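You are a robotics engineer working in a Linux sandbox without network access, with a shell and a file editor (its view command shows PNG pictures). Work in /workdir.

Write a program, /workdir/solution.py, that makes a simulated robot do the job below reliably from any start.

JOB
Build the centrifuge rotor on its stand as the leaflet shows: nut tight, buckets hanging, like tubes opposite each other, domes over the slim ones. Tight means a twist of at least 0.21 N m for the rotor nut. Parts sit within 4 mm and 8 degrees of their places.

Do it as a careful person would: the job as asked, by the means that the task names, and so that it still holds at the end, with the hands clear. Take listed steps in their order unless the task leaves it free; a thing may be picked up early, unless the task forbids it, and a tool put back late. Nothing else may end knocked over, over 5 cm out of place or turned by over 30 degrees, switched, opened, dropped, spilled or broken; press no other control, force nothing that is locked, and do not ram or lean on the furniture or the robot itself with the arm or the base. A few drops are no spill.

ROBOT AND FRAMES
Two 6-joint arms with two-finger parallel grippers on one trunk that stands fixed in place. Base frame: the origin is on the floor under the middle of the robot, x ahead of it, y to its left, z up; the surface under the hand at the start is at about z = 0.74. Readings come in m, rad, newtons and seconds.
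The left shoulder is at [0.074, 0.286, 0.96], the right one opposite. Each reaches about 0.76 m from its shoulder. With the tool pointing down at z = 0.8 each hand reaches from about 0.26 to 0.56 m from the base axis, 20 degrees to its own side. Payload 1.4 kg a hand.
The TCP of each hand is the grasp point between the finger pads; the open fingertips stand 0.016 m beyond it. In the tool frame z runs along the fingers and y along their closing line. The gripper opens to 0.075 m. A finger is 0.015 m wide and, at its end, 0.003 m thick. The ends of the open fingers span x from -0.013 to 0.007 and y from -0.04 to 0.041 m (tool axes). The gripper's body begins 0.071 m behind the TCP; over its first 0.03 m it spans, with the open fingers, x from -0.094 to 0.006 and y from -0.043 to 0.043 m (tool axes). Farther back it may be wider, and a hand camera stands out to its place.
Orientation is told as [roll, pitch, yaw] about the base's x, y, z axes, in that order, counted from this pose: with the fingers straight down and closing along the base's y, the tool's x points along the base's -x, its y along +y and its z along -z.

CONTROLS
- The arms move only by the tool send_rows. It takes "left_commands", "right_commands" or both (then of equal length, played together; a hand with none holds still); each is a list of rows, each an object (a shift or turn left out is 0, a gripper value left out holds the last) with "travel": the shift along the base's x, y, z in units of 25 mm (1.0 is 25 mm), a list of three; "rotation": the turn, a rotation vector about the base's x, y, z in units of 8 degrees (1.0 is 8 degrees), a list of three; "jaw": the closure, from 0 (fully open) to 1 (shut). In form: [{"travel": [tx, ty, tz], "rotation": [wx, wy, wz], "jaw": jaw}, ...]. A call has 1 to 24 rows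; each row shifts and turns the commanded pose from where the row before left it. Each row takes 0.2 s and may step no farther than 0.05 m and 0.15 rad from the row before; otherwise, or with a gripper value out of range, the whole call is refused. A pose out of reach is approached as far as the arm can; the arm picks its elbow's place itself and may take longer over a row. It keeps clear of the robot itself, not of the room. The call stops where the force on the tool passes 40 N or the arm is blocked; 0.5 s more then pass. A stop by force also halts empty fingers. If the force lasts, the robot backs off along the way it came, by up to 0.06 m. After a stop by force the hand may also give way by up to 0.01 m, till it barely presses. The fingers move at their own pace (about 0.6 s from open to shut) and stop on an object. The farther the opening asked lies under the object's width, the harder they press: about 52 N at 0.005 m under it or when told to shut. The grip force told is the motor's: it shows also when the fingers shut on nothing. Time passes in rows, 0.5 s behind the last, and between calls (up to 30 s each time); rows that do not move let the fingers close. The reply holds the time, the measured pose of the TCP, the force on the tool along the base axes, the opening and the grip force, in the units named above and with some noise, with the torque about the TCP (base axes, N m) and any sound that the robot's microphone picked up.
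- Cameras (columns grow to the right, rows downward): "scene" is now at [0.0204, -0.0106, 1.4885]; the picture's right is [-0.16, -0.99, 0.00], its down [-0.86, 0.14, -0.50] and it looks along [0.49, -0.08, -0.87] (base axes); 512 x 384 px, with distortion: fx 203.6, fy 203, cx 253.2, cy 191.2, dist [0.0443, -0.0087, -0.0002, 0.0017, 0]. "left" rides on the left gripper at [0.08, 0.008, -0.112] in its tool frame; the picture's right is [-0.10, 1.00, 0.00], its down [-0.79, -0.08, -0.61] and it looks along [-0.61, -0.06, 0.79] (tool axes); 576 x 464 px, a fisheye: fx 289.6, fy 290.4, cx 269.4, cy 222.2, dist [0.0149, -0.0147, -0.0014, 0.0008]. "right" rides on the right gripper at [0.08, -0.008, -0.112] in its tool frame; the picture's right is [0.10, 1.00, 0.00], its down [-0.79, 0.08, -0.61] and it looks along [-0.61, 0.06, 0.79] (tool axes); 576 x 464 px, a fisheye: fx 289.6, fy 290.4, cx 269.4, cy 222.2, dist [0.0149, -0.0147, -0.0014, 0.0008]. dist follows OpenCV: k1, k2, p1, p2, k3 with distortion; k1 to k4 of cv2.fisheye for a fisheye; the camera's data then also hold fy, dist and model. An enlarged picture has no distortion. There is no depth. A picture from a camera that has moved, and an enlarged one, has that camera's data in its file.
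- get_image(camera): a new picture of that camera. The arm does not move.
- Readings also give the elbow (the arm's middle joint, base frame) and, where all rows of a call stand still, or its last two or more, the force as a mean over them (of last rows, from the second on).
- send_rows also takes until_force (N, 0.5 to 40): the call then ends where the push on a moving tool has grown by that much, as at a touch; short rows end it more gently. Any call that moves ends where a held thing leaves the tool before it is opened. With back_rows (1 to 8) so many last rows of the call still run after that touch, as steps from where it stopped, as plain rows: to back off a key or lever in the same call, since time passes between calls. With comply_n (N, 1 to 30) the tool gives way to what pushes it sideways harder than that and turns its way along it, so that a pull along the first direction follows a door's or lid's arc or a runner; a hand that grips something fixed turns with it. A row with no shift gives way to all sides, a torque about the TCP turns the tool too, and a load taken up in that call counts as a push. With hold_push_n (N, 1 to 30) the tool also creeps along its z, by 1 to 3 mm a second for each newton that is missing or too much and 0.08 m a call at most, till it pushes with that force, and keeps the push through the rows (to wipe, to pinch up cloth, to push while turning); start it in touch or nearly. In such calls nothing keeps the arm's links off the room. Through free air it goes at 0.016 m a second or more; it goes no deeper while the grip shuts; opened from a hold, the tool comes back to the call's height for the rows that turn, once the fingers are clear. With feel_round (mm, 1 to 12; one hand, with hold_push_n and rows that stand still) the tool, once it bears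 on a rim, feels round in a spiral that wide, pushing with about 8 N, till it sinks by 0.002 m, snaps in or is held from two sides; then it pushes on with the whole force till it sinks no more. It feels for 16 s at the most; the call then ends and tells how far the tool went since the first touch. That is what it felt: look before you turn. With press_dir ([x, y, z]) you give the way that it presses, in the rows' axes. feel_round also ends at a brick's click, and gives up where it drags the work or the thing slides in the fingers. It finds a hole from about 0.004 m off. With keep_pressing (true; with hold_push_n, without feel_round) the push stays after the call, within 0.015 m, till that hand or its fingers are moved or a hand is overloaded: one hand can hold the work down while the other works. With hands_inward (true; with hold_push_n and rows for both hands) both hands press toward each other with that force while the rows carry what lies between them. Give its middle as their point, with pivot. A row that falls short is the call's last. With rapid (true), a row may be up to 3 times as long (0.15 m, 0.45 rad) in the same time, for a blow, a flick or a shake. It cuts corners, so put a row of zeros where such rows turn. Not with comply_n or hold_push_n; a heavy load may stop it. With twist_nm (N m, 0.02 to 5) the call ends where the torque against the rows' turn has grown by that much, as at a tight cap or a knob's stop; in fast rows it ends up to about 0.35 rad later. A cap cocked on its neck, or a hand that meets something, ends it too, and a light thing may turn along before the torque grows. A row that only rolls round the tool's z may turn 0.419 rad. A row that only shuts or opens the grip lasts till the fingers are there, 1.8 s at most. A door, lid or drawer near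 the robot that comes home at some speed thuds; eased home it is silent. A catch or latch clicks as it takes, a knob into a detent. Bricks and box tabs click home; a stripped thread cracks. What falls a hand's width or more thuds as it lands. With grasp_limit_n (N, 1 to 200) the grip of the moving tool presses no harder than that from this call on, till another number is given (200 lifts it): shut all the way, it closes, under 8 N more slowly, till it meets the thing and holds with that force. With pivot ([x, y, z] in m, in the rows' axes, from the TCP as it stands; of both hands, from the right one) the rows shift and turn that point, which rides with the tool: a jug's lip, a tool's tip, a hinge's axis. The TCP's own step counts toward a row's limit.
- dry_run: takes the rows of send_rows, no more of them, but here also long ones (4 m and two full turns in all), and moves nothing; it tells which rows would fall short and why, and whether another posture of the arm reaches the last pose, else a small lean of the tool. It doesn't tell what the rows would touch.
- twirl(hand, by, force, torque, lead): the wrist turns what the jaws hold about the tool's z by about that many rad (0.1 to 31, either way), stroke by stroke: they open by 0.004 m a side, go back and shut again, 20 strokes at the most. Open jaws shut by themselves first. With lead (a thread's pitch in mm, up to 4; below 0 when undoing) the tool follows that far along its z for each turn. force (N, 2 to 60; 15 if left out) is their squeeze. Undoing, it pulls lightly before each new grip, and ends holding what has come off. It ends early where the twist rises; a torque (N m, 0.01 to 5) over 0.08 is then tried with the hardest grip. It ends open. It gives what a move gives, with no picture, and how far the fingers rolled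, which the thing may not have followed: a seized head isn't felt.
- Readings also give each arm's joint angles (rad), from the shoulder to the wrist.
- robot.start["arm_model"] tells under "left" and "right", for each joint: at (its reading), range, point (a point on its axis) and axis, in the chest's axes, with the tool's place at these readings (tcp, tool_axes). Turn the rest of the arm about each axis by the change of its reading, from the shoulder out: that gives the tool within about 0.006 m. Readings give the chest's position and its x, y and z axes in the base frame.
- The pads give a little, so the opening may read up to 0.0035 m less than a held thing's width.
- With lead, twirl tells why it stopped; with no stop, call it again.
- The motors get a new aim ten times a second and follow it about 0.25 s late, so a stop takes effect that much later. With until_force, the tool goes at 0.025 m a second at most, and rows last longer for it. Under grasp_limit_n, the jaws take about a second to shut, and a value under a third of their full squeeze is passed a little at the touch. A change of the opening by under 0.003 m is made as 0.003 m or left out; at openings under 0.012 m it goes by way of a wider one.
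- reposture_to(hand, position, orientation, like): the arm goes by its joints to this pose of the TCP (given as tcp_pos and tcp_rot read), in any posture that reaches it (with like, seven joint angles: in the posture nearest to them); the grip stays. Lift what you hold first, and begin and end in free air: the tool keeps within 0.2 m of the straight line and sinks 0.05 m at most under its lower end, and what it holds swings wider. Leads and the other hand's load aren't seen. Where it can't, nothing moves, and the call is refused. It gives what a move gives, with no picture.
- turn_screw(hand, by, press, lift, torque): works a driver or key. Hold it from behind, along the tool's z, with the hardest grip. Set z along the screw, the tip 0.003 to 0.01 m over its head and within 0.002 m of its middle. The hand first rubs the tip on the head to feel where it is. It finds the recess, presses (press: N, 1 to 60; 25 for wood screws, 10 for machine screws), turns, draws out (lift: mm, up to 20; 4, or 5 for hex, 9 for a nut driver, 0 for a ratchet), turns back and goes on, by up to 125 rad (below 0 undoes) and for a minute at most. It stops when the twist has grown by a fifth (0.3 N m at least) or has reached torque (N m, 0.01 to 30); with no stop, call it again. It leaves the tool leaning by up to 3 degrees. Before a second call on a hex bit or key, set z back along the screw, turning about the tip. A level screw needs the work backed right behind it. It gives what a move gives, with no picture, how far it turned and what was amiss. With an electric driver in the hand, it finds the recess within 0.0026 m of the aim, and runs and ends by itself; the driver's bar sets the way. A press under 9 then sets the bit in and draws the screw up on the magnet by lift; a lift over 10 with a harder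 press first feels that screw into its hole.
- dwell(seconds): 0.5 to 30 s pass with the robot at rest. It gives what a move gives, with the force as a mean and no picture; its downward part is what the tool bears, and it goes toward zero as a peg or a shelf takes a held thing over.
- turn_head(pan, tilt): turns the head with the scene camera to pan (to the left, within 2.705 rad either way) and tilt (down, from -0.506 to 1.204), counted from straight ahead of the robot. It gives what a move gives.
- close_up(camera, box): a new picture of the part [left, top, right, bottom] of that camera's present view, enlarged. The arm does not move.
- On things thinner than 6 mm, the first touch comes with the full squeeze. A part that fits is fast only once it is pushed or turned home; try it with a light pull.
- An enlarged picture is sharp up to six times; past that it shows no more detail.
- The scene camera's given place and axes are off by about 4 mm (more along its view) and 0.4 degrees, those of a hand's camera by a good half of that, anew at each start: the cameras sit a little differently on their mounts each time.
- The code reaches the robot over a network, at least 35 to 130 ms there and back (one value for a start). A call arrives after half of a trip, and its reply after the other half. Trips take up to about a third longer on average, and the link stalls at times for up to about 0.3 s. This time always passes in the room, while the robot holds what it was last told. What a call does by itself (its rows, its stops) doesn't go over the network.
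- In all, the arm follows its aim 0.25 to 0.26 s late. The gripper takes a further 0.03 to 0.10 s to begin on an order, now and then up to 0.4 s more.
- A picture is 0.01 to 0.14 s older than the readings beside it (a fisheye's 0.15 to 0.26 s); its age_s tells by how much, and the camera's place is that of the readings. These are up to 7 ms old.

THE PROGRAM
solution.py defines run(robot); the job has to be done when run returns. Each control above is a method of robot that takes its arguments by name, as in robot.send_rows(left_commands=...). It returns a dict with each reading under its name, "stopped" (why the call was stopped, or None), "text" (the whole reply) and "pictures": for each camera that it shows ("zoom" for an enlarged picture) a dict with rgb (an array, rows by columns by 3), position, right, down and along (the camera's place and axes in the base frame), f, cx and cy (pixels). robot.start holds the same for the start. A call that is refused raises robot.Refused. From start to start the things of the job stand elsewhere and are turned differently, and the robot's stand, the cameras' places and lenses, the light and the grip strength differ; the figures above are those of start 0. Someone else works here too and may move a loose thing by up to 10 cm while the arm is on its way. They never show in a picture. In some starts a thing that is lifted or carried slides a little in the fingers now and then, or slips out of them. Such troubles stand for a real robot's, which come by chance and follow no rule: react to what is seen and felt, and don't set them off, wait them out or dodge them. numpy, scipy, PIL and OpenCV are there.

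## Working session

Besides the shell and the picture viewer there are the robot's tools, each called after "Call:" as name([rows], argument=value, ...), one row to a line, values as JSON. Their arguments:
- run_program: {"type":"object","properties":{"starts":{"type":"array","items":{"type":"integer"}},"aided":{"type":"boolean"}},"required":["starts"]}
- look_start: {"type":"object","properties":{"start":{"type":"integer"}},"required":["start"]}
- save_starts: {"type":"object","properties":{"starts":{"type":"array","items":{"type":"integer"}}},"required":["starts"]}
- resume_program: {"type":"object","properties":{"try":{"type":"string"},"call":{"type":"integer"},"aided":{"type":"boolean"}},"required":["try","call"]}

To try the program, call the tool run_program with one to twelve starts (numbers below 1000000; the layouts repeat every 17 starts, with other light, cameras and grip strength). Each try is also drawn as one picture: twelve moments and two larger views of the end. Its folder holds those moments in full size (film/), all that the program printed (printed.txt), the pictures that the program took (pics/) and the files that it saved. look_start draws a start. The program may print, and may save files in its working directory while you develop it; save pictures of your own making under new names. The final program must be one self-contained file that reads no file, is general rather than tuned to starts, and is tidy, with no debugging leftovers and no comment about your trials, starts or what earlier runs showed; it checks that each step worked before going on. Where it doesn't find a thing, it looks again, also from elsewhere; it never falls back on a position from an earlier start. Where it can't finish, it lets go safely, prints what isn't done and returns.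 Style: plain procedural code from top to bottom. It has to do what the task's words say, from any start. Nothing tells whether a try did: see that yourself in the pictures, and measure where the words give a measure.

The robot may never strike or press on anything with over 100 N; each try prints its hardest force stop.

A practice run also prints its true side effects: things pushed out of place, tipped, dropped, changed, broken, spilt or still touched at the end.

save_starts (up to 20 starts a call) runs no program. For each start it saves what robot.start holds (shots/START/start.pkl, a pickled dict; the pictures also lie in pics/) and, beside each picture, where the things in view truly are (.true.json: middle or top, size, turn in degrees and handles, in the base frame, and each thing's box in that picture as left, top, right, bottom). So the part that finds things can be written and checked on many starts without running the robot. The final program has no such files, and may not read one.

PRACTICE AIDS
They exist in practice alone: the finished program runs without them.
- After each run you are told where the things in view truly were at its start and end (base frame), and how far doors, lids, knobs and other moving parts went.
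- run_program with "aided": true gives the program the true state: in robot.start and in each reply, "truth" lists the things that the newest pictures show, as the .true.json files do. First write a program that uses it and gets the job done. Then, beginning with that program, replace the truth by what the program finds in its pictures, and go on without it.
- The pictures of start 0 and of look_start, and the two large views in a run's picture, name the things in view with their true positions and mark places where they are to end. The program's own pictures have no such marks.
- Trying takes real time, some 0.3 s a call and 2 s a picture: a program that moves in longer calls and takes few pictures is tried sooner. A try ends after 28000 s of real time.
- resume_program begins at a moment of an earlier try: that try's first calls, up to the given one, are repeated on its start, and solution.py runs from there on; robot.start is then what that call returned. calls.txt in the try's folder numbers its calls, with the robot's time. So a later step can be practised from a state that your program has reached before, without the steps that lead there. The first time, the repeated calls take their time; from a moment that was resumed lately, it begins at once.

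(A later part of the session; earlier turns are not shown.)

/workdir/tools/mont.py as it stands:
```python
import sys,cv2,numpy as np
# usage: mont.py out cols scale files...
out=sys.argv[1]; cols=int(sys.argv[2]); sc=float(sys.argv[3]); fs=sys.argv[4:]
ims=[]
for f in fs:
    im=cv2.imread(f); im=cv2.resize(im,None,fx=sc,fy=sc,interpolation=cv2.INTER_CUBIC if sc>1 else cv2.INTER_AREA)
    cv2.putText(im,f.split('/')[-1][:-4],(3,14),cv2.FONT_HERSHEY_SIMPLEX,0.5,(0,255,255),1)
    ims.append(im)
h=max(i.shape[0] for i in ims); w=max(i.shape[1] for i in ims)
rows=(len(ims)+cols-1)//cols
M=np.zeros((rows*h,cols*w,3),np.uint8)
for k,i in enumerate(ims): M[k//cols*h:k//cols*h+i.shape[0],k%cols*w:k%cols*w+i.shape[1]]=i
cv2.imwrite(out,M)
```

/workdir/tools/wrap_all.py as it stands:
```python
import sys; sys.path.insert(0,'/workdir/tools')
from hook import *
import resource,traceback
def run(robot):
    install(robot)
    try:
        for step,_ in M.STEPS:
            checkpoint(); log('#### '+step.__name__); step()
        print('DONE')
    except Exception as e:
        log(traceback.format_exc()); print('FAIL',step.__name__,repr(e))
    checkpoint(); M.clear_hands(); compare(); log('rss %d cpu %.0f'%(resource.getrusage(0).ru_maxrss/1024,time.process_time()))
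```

```bash
cd /workdir; cp tools/wrap_all.py solution.py; for r in 022_start4 022_start16; do echo $r; grep -n -E "^L|^==|Unfinished|####" runs/$r/log.txt | awk -v r=$r '/set_in -> False/{f=1} f' | cut -c1-170 | head -42; done; python tools/mont.py view/a.png 3 0.8 runs/022_start4/ov/0423.jpg runs/022_start4/ov/0492.jpg runs/022_start4/ov/0498.jpg runs/022_start16/ov/0372.jpg runs/022_start16/ov/0567.jpg runs/022_start16/ov/0579.jpg
```

```text
022_start4
516:== set_in -> False
522:L423 r f289 corr[-0.4 -1.2 0.6 -0.1 -0.1 0.1] fi1:93 st2:52 bl3:67 bl4:87 do7:68 do8:61 nu9:83 wi10:75 sl11:68 sl12:76 yo13:45 bu14:62 bu16:69 bu17:47 bu18:49
525:L426 l f289 corr[0.7 1.4 0.8 0.1 0.0 0.3] fi0:96 st2:64 bl3:74 bl4:86 ye5:86 nu9:82 wi10:72 sl12:52 yo13:48 bu14:67 bu16:78 bu17:58 bu18:78
528:L429 r f289 corr[-1.1 -0.3 0.7 -0.0 0.0 -0.0] fi1:95 st2:58 bl3:60 bl4:90 ye5:82 nu9:71 wi10:84 sl12:77 yo13:61 bu14:60 wi15:74 bu16:61 bu17:42 bu18:65
531:L432 l f289 corr[-0.3 -0.5 1.1 -0.1 -0.1 -0.1] fi0:90 st2:66 bl3:70 bl4:87 ye5:89 do7:67 do8:62 nu9:86 yo13:51 bu14:75 bu16:63 bu17:63 bu18:74
534:L435 r f289 corr[-0.1 -0.0 0.8 -0.1 -0.1 0.1] fi1:95 st2:74 bl3:76 ye5:81 nu9:88 wi10:82 sl11:69 sl12:76 yo13:52 bu14:72 wi15:77 bu16:74 bu17:60 bu18:54
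537:L438 l f289 corr[1.0 0.5 -0.7 0.0 0.0 0.2] fi0:94 st2:55 bl3:77 ye5:86 nu9:89 yo13:47 bu16:71 bu17:65 bu18:66
540:L441 r f289 corr[-0.2 -0.9 -0.6 0.1 0.0 -0.0] fi1:87 st2:66 bl4:84 do7:65 do8:63 wi10:74 sl12:80 yo13:50 bu14:71 bu16:71 bu17:50 bu18:35
543:L444 l f289 corr[-0.7 0.1 0.1 0.0 0.1 0.1] fi0:96 st2:60 bl3:80 bl4:84 ye5:81 do8:88 nu9:77 wi10:77 sl12:56 yo13:51 bu14:60 wi15:80 bu16:73 bu17:67 bu18:74
546:L447 r f289 corr[-0.2 -1.0 0.1 -0.1 -0.1 0.0] fi1:91 st2:66 bl3:67 bl4:87 do7:60 do8:72 nu9:70 wi10:80 sl11:72 sl12:72 yo13:44 bu14:60 wi15:80 bu16:69 bu17:32 bu18:43
549:L450 l f289 corr[-0.3 0.3 -0.7 -0.0 0.2 0.1] fi0:91 st2:45 bl3:70 bl4:88 ye5:61 nu9:54 wi10:65 sl11:36 sl12:47 yo13:41 bu14:52 wi15:49 bu16:75 bu17:61 bu18:69
552:L453 r f289 corr[1.4 1.5 -0.3 -0.2 -0.3 0.2] fi1:94 st2:59 bl3:74 ye5:86 do7:76 nu9:89 wi10:76 sl11:74 sl12:74 yo13:67 bu14:73 wi15:77 bu16:69 bu17:58 bu18:68
555:L456 l f289 corr[0.1 -1.3 0.7 0.1 0.0 0.1] fi0:95 st2:68 bl3:71 ye5:86 nu9:98 yo13:58 bu16:68 bu17:62 bu18:76
556:== take c456 right blue adapter score1.39 tilt24 take30 put20
559:L459 r f289 corr[-1.0 -0.5 -1.4 0.0 0.0 0.0] st2:31 bl3:64 bl4:87 do8:77 nu9:74 wi10:82 sl12:83 yo13:51 bu14:86 bu16:72 bu18:62
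561:L461 r f506 corr[-0.2 -0.2 -0.3 -0.1 -0.0 0.1] st2:72 bl4:89 do8:100 yo13:67 bu14:88 bu16:62
563:L463 r f477 corr[-0.2 -0.3 -0.1 -0.1 0.0 0.0] st2:61 bl4:90 yo13:77 bu14:81 bu16:57
568:== take -> True
569:== set_in c467 right blue adapter score1.39 tilt24 take30 put20
573:L471 r f430 corr[-0.8 1.4 0.1 0.1 -0.0 0.2] st2:56 bl3:87 bl4:84 nu9:85 wi10:69 yo13:78 bu14:79 bu16:79 bu18:61
578:L475 r f452 corr[0.6 -0.9 -0.3 -0.0 -0.1 -0.1] st2:63 bl3:87 bl4:84 nu9:92 wi10:75 yo13:73 bu14:71 bu16:82 bu18:56
582:L478 r f455 corr[0.1 -0.5 -0.4 -0.0 -0.0 0.1] st2:58 bl3:90 bl4:78 nu9:89 wi10:77 yo13:73 bu14:79 bu16:80 bu18:59
591:L486 r f506 corr[-0.3 0.4 0.5 -0.2 0.0 0.1] st2:63 bl3:83 bl4:86 ye5:78 yo13:77 bu14:82 bu16:83 bu17:74 bu18:70
595:L489 r f517 corr[0.4 0.3 0.0 -0.1 -0.1 0.1] st2:73 bl3:85 bl4:90 ye5:86 nu9:90 yo13:80 bu14:80 bu16:82 bu17:65 bu18:61
596:== set_in -> True
602:L492 r f289 corr[-0.2 0.3 0.8 -0.1 -0.2 0.1] fi1:92 st2:39 bl3:77 bl4:90 do7:59 do8:58 nu9:85 wi10:76 sl11:68 sl12:64 yo13:47 bu14:63 bu16:70 bu17:41 bu18:56
605:L495 l f289 corr[0.3 0.0 -0.2 0.0 0.0 0.1] fi0:95 st2:50 bl3:74 bl4:85 ye5:85 nu9:83 wi10:71 sl12:57 yo13:50 bu14:70 wi15:75 bu16:78 bu17:59 bu18:76
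608:L498 r f289 corr[-0.7 -1.0 0.6 -0.1 -0.0 -0.2] fi1:95 st2:47 bl3:63 bl4:90 nu9:73 wi10:83 sl12:76 yo13:56 bu14:63 wi15:77 bu16:69 bu17:35 bu18:59
611:L501 l f289 corr[-0.1 -0.6 0.6 -0.1 -0.1 -0.0] fi0:90 st2:69 bl3:67 bl4:64 ye5:89 do7:70 do8:64 nu9:87 yo13:52 bu14:77 bu16:74 bu17:67 bu18:73
614:L504 r f289 corr[-0.6 0.1 0.8 -0.0 -0.1 0.1] fi1:95 st2:74 bl3:73 bl4:94 ye5:83 nu9:95 wi10:82 sl11:70 sl12:78 yo13:54 bu14:62 wi15:77 bu16:75 bu17:61 bu18:58
617:L507 l f289 corr[0.5 0.5 -0.6 -0.0 0.1 0.1] fi0:95 st2:51 bl3:77 ye5:85 nu9:93 yo13:45 bu16:72 bu17:63 bu18:68
620:L510 r f289 corr[0.5 -0.9 -0.5 0.1 -0.0 -0.1] fi1:83 st2:60 do7:64 do8:58 wi10:72 sl12:80 yo13:47 bu14:68 bu16:69 bu17:57 bu18:43
623:L513 l f289 corr[-0.5 -0.2 -0.0 0.0 0.0 0.0] fi0:96 st2:57 bl3:79 bl4:79 ye5:81 do8:91 nu9:75 wi10:74 sl12:60 yo13:50 bu14:71 wi15:72 bu16:73 bu17:68 bu18:68
626:L516 r f289 corr[0.2 -0.6 0.6 -0.1 -0.2 0.0] fi1:89 st2:57 bl3:67 bl4:76 do7:61 do8:68 nu9:70 wi10:80 sl11:69 sl12:73 yo13:46 bu14:66 wi15:77 bu16:66 bu17:48 bu18:50
629:L519 l f289 corr[0.2 0.6 -0.5 -0.0 0.1 0.1] fi0:92 st2:41 bl3:67 bl4:70 ye5:65 do8:79 nu9:58 wi10:65 sl11:29 sl12:48 yo13:39 bu14:60 wi15:44 bu16:75 bu17:60 bu18:72
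632:L522 r f289 corr[1.5 0.8 0.2 -0.1 -0.0 0.1] fi1:94 st2:27 bl3:76 bl4:92 ye5:86 do7:73 nu9:89 wi10:75 sl11:72 sl12:70 yo13:63 bu14:64 wi15:76 bu16:68 bu17:64 bu18:67
635:L525 l f289 corr[-0.1 -0.9 0.5 0.0 0.0 -0.0] fi0:96 st2:80 bl3:71 ye5:85 nu9:98 yo13:53 bu16:65 bu17:62 bu18:77
638:    checkpoint(); log('#### '+step.__name__); step()
646:    raise Unfinished(f"a {empty[0]['kind']} was not found")
647:main.Unfinished: a yellow adapter was not found
022_start16
445:== set_in -> False
450:L370 r f289 corr[-1.1 1.3 -0.1 0.0 -0.2 0.4] fi1:95 st2:69 bl3:79 ye5:78 ye6:14 do7:74 do8:73 nu9:78 wi10:84 sl11:76 sl13:76 yo14:57 bu15:82 bu16:82 bu17:67 bu18:79
451:L371 r f1234 corr[0.2 -0.3 -0.4 0.0 0.0 0.0] ye5:79 ye6:5 do7:77 do8:72
452:L372 r f289 corr[-0.5 -0.1 0.2 -0.0 -0.1 0.0] fi1:93 st2:71 bl3:78 ye5:78 do7:68 do8:72 nu9:80 wi10:86 sl11:73 sl13:76 yo14:58 bu15:82 bu16:82 bu17:67 bu18:76
455:L375 l f289 corr[0.1 1.6 1.4 0.1 0.1 0.2] fi0:95 st2:63 ye5:94 do7:79 nu9:80 wi10:73 sl11:56 wi12:71 yo14:37 bu15:70 bu16:83 bu17:65 bu18:65 ye19:100
458:L378 r f289 corr[-0.9 -1.5 -0.1 0.1 -0.0 -0.1] fi1:95 st2:78 ye5:87 do7:76 nu9:94 wi10:82 sl11:77 wi12:81 yo14:63 bu15:74 bu16:86 bu17:69 bu18:80 ye19:94
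461:L381 l f289 corr[-0.1 -0.3 1.3 0.1 -0.1 0.1] fi0:90 st2:61 bl3:84 ye5:79 do7:62 do8:68 nu9:80 yo14:45 bu15:72 bu16:78 bu17:79 bu18:76 ye19:90
464:L384 r f289 corr[-0.2 -1.1 0.8 0.0 -0.0 0.0] fi1:93 st2:44 bl3:93 ye5:91 nu9:82 wi10:84 sl11:81 wi12:84 sl13:81 yo14:61 bu15:73 bu16:84 bu17:73 bu18:78 ye19:100
467:L387 l f289 corr[-0.3 0.1 -0.7 -0.1 0.1 -0.0] fi0:93 st2:58 nu9:88 yo14:49 bu15:79 bu16:71 bu17:72 bu18:66
470:L390 r f289 corr[-0.1 -0.4 -0.6 -0.0 -0.0 -0.0] fi1:88 st2:77 bl3:79 ye5:80 do7:71 do8:68 wi10:87 sl11:80 yo14:50 bu15:79 bu16:82 ye19:95
473:L393 l f289 corr[0.5 -0.1 0.2 0.1 -0.0 0.1] fi0:95 st2:57 ye5:95 do7:76 nu9:77 wi10:74 sl11:56 wi12:65 yo14:42 bu15:74 bu16:74 bu17:18 bu18:67 ye19:95
476:L396 r f289 corr[-0.5 -1.7 0.6 0.1 0.0 0.0] fi1:95 st2:52 bl3:92 ye5:92 do7:77 do8:68 nu9:63 wi10:87 sl11:74 wi12:85 sl13:71 yo14:45 bu15:75 bu16:56 bu17:56 bu18:76 y
479:L399 l f289 corr[-0.2 0.2 -0.1 -0.2 0.2 0.1] fi0:95 st2:41 bl3:78 ye5:66 do7:59 do8:54 nu9:64 wi10:67 sl11:48 wi12:54 sl13:37 yo14:44 bu15:62 bu16:76 bu17:55 bu18:42 
482:L402 r f289 corr[-0.3 1.7 0.0 -0.0 0.0 0.2] fi1:94 st2:42 bl3:86 ye5:85 do8:89 nu9:87 wi10:84 sl11:76 wi12:81 sl13:73 yo14:72 bu15:80 bu16:80 bu17:68 bu18:81 ye19:99
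485:L405 l f289 corr[0.1 -0.4 0.0 0.1 -0.1 0.0] fi0:94 st2:33 nu9:83 yo14:61 bu15:71 bu16:70 bu17:75 bu18:76
486:== take c405 right blue adapter score1.27 tilt44 take-25 put30
489:L408 r f289 corr[0.0 -1.1 -0.3 0.1 0.1 -0.0] bl3:91 ye5:92 wi10:88 sl11:80 wi12:87 sl13:89
491:L410 r f466 corr[0.4 -0.6 -0.2 -0.0 0.0 -0.1] bl3:94 wi12:76
493:L412 r f444 corr[-0.3 -0.1 0.3 0.0 -0.0 0.0] bl3:90 wi12:70
498:== take -> True
499:== set_in c416 right blue adapter score1.27 tilt44 take-25 put30
504:L421 r f400 corr[0.5 0.9 0.3 -0.1 0.1 0.1] bl3:87 yo14:89 bu16:86 bu17:83
510:L426 r f418 corr[-0.6 0.7 0.1 0.0 0.0 0.1] bl3:85 nu9:100 yo14:92 bu16:90 bu17:80
519:L434 r f484 corr[-0.6 1.1 0.8 -0.0 -0.1 0.1] bl3:87 nu9:93 yo14:77 bu17:60 bu18:97
523:L437 r f475 corr[0.2 0.3 -0.5 0.0 -0.0 0.1] bl3:95 nu9:94 yo14:80 bu17:75 bu18:100
524:== set_in -> True
529:L439 r f289 corr[-0.5 -0.4 -0.6 0.1 -0.2 0.1] fi1:91 st2:60 bl3:78 ye5:88 do7:71 do8:76 nu9:81 wi10:85 sl11:80 sl13:73 yo14:58 bu15:79 bu16:81 bu17:47 bu18:81 ye19:95
532:L442 l f289 corr[-0.1 0.1 0.2 -0.0 0.0 0.0] fi0:95 st2:60 bl3:77 ye5:95 do7:81 nu9:83 wi10:72 sl11:57 wi12:64 yo14:40 bu15:73 bu16:81 bu17:63 bu18:63 ye19:95
535:L445 r f289 corr[-0.7 -0.9 -0.1 -0.1 -0.1 -0.1] fi1:95 st2:70 bl3:74 ye5:85 do7:77 nu9:94 wi10:82 sl11:78 wi12:84 yo14:58 bu15:75 bu16:84 bu17:55 bu18:79 ye19:94
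538:L448 l f289 corr[-0.3 -0.5 0.7 0.1 -0.1 0.0] fi0:89 st2:54 bl3:76 ye5:79 do7:68 do8:70 nu9:78 yo14:54 bu15:73 bu16:74 bu17:64 bu18:74 ye19:92
541:L451 r f289 corr[0.0 -0.8 0.6 0.1 -0.0 0.1] fi1:93 st2:52 bl3:83 ye5:91 nu9:80 wi10:84 sl11:80 wi12:82 sl13:81 yo14:61 bu15:76 bu16:83 bu17:65 bu18:84 ye19:100
544:L454 l f289 corr[-0.1 0.2 -0.8 -0.0 0.0 -0.0] fi0:89 st2:59 bl3:83 nu9:89 yo14:48 bu15:75 bu16:71 bu17:73 bu18:61
547:L457 r f289 corr[0.5 -0.2 -1.1 0.1 -0.0 -0.0] fi1:93 st2:72 ye5:88 do7:72 do8:68 sl11:77 yo14:55 bu15:77 bu16:83 ye19:94
550:L460 l f289 corr[-0.0 0.1 -0.3 -0.0 0.1 0.1] fi0:95 st2:64 bl3:0 ye5:87 do7:76 nu9:77 wi10:74 sl11:52 wi12:65 yo14:40 bu15:74 bu16:74 bu17:13 bu18:62 ye19:92
553:L463 r f289 corr[-0.8 -0.7 0.7 0.0 -0.0 -0.0] fi1:91 st2:59 bl3:84 ye5:89 do7:76 do8:73 nu9:60 wi10:86 sl11:74 wi12:84 sl13:67 yo14:48 bu15:78 bu16:63 bu17:60 bu18:81
556:L466 l f289 corr[0.0 0.3 -0.4 -0.1 0.1 0.0] fi0:95 st2:36 bl3:64 ye5:65 do7:65 nu9:62 wi10:62 sl11:36 wi12:54 sl13:33 yo14:39 bu15:66 bu16:74 bu17:54 bu18:46 ye19:70
559:L469 r f289 corr[0.1 0.8 0.2 -0.0 0.1 0.1] fi1:95 st2:36 bl3:78 ye5:88 do8:100 nu9:90 wi10:84 sl11:74 wi12:84 sl13:72 yo14:72 bu15:78 bu16:82 bu17:58 bu18:79 ye19:98
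562:L472 l f289 corr[0.1 -0.4 0.5 -0.0 -0.0 -0.1] fi0:95 st2:45 bl3:67 nu9:80 yo14:61 bu15:76 bu16:71 bu17:62 bu18:78
563:== take c472 right yellow adapter score1.32 tilt36 take-10 put40
566:L475 r f289 corr[0.4 -0.4 -0.5 0.0 0.0 0.0] bl3:80 ye5:87 wi10:95 sl11:88 wi12:91 sl13:88 yo14:47 bu17:63 bu18:73 ye19:96
568:L477 r f479 corr[0.2 -0.1 0.2 -0.0 -0.0 -0.1] ye5:83 sl11:80 wi12:85 sl13:78 ye19:97
570:L479 r f466 corr[-0.1 -0.3 0.5 -0.0 0.0 0.1] ye5:82 sl11:73 wi12:80 ye19:95
```

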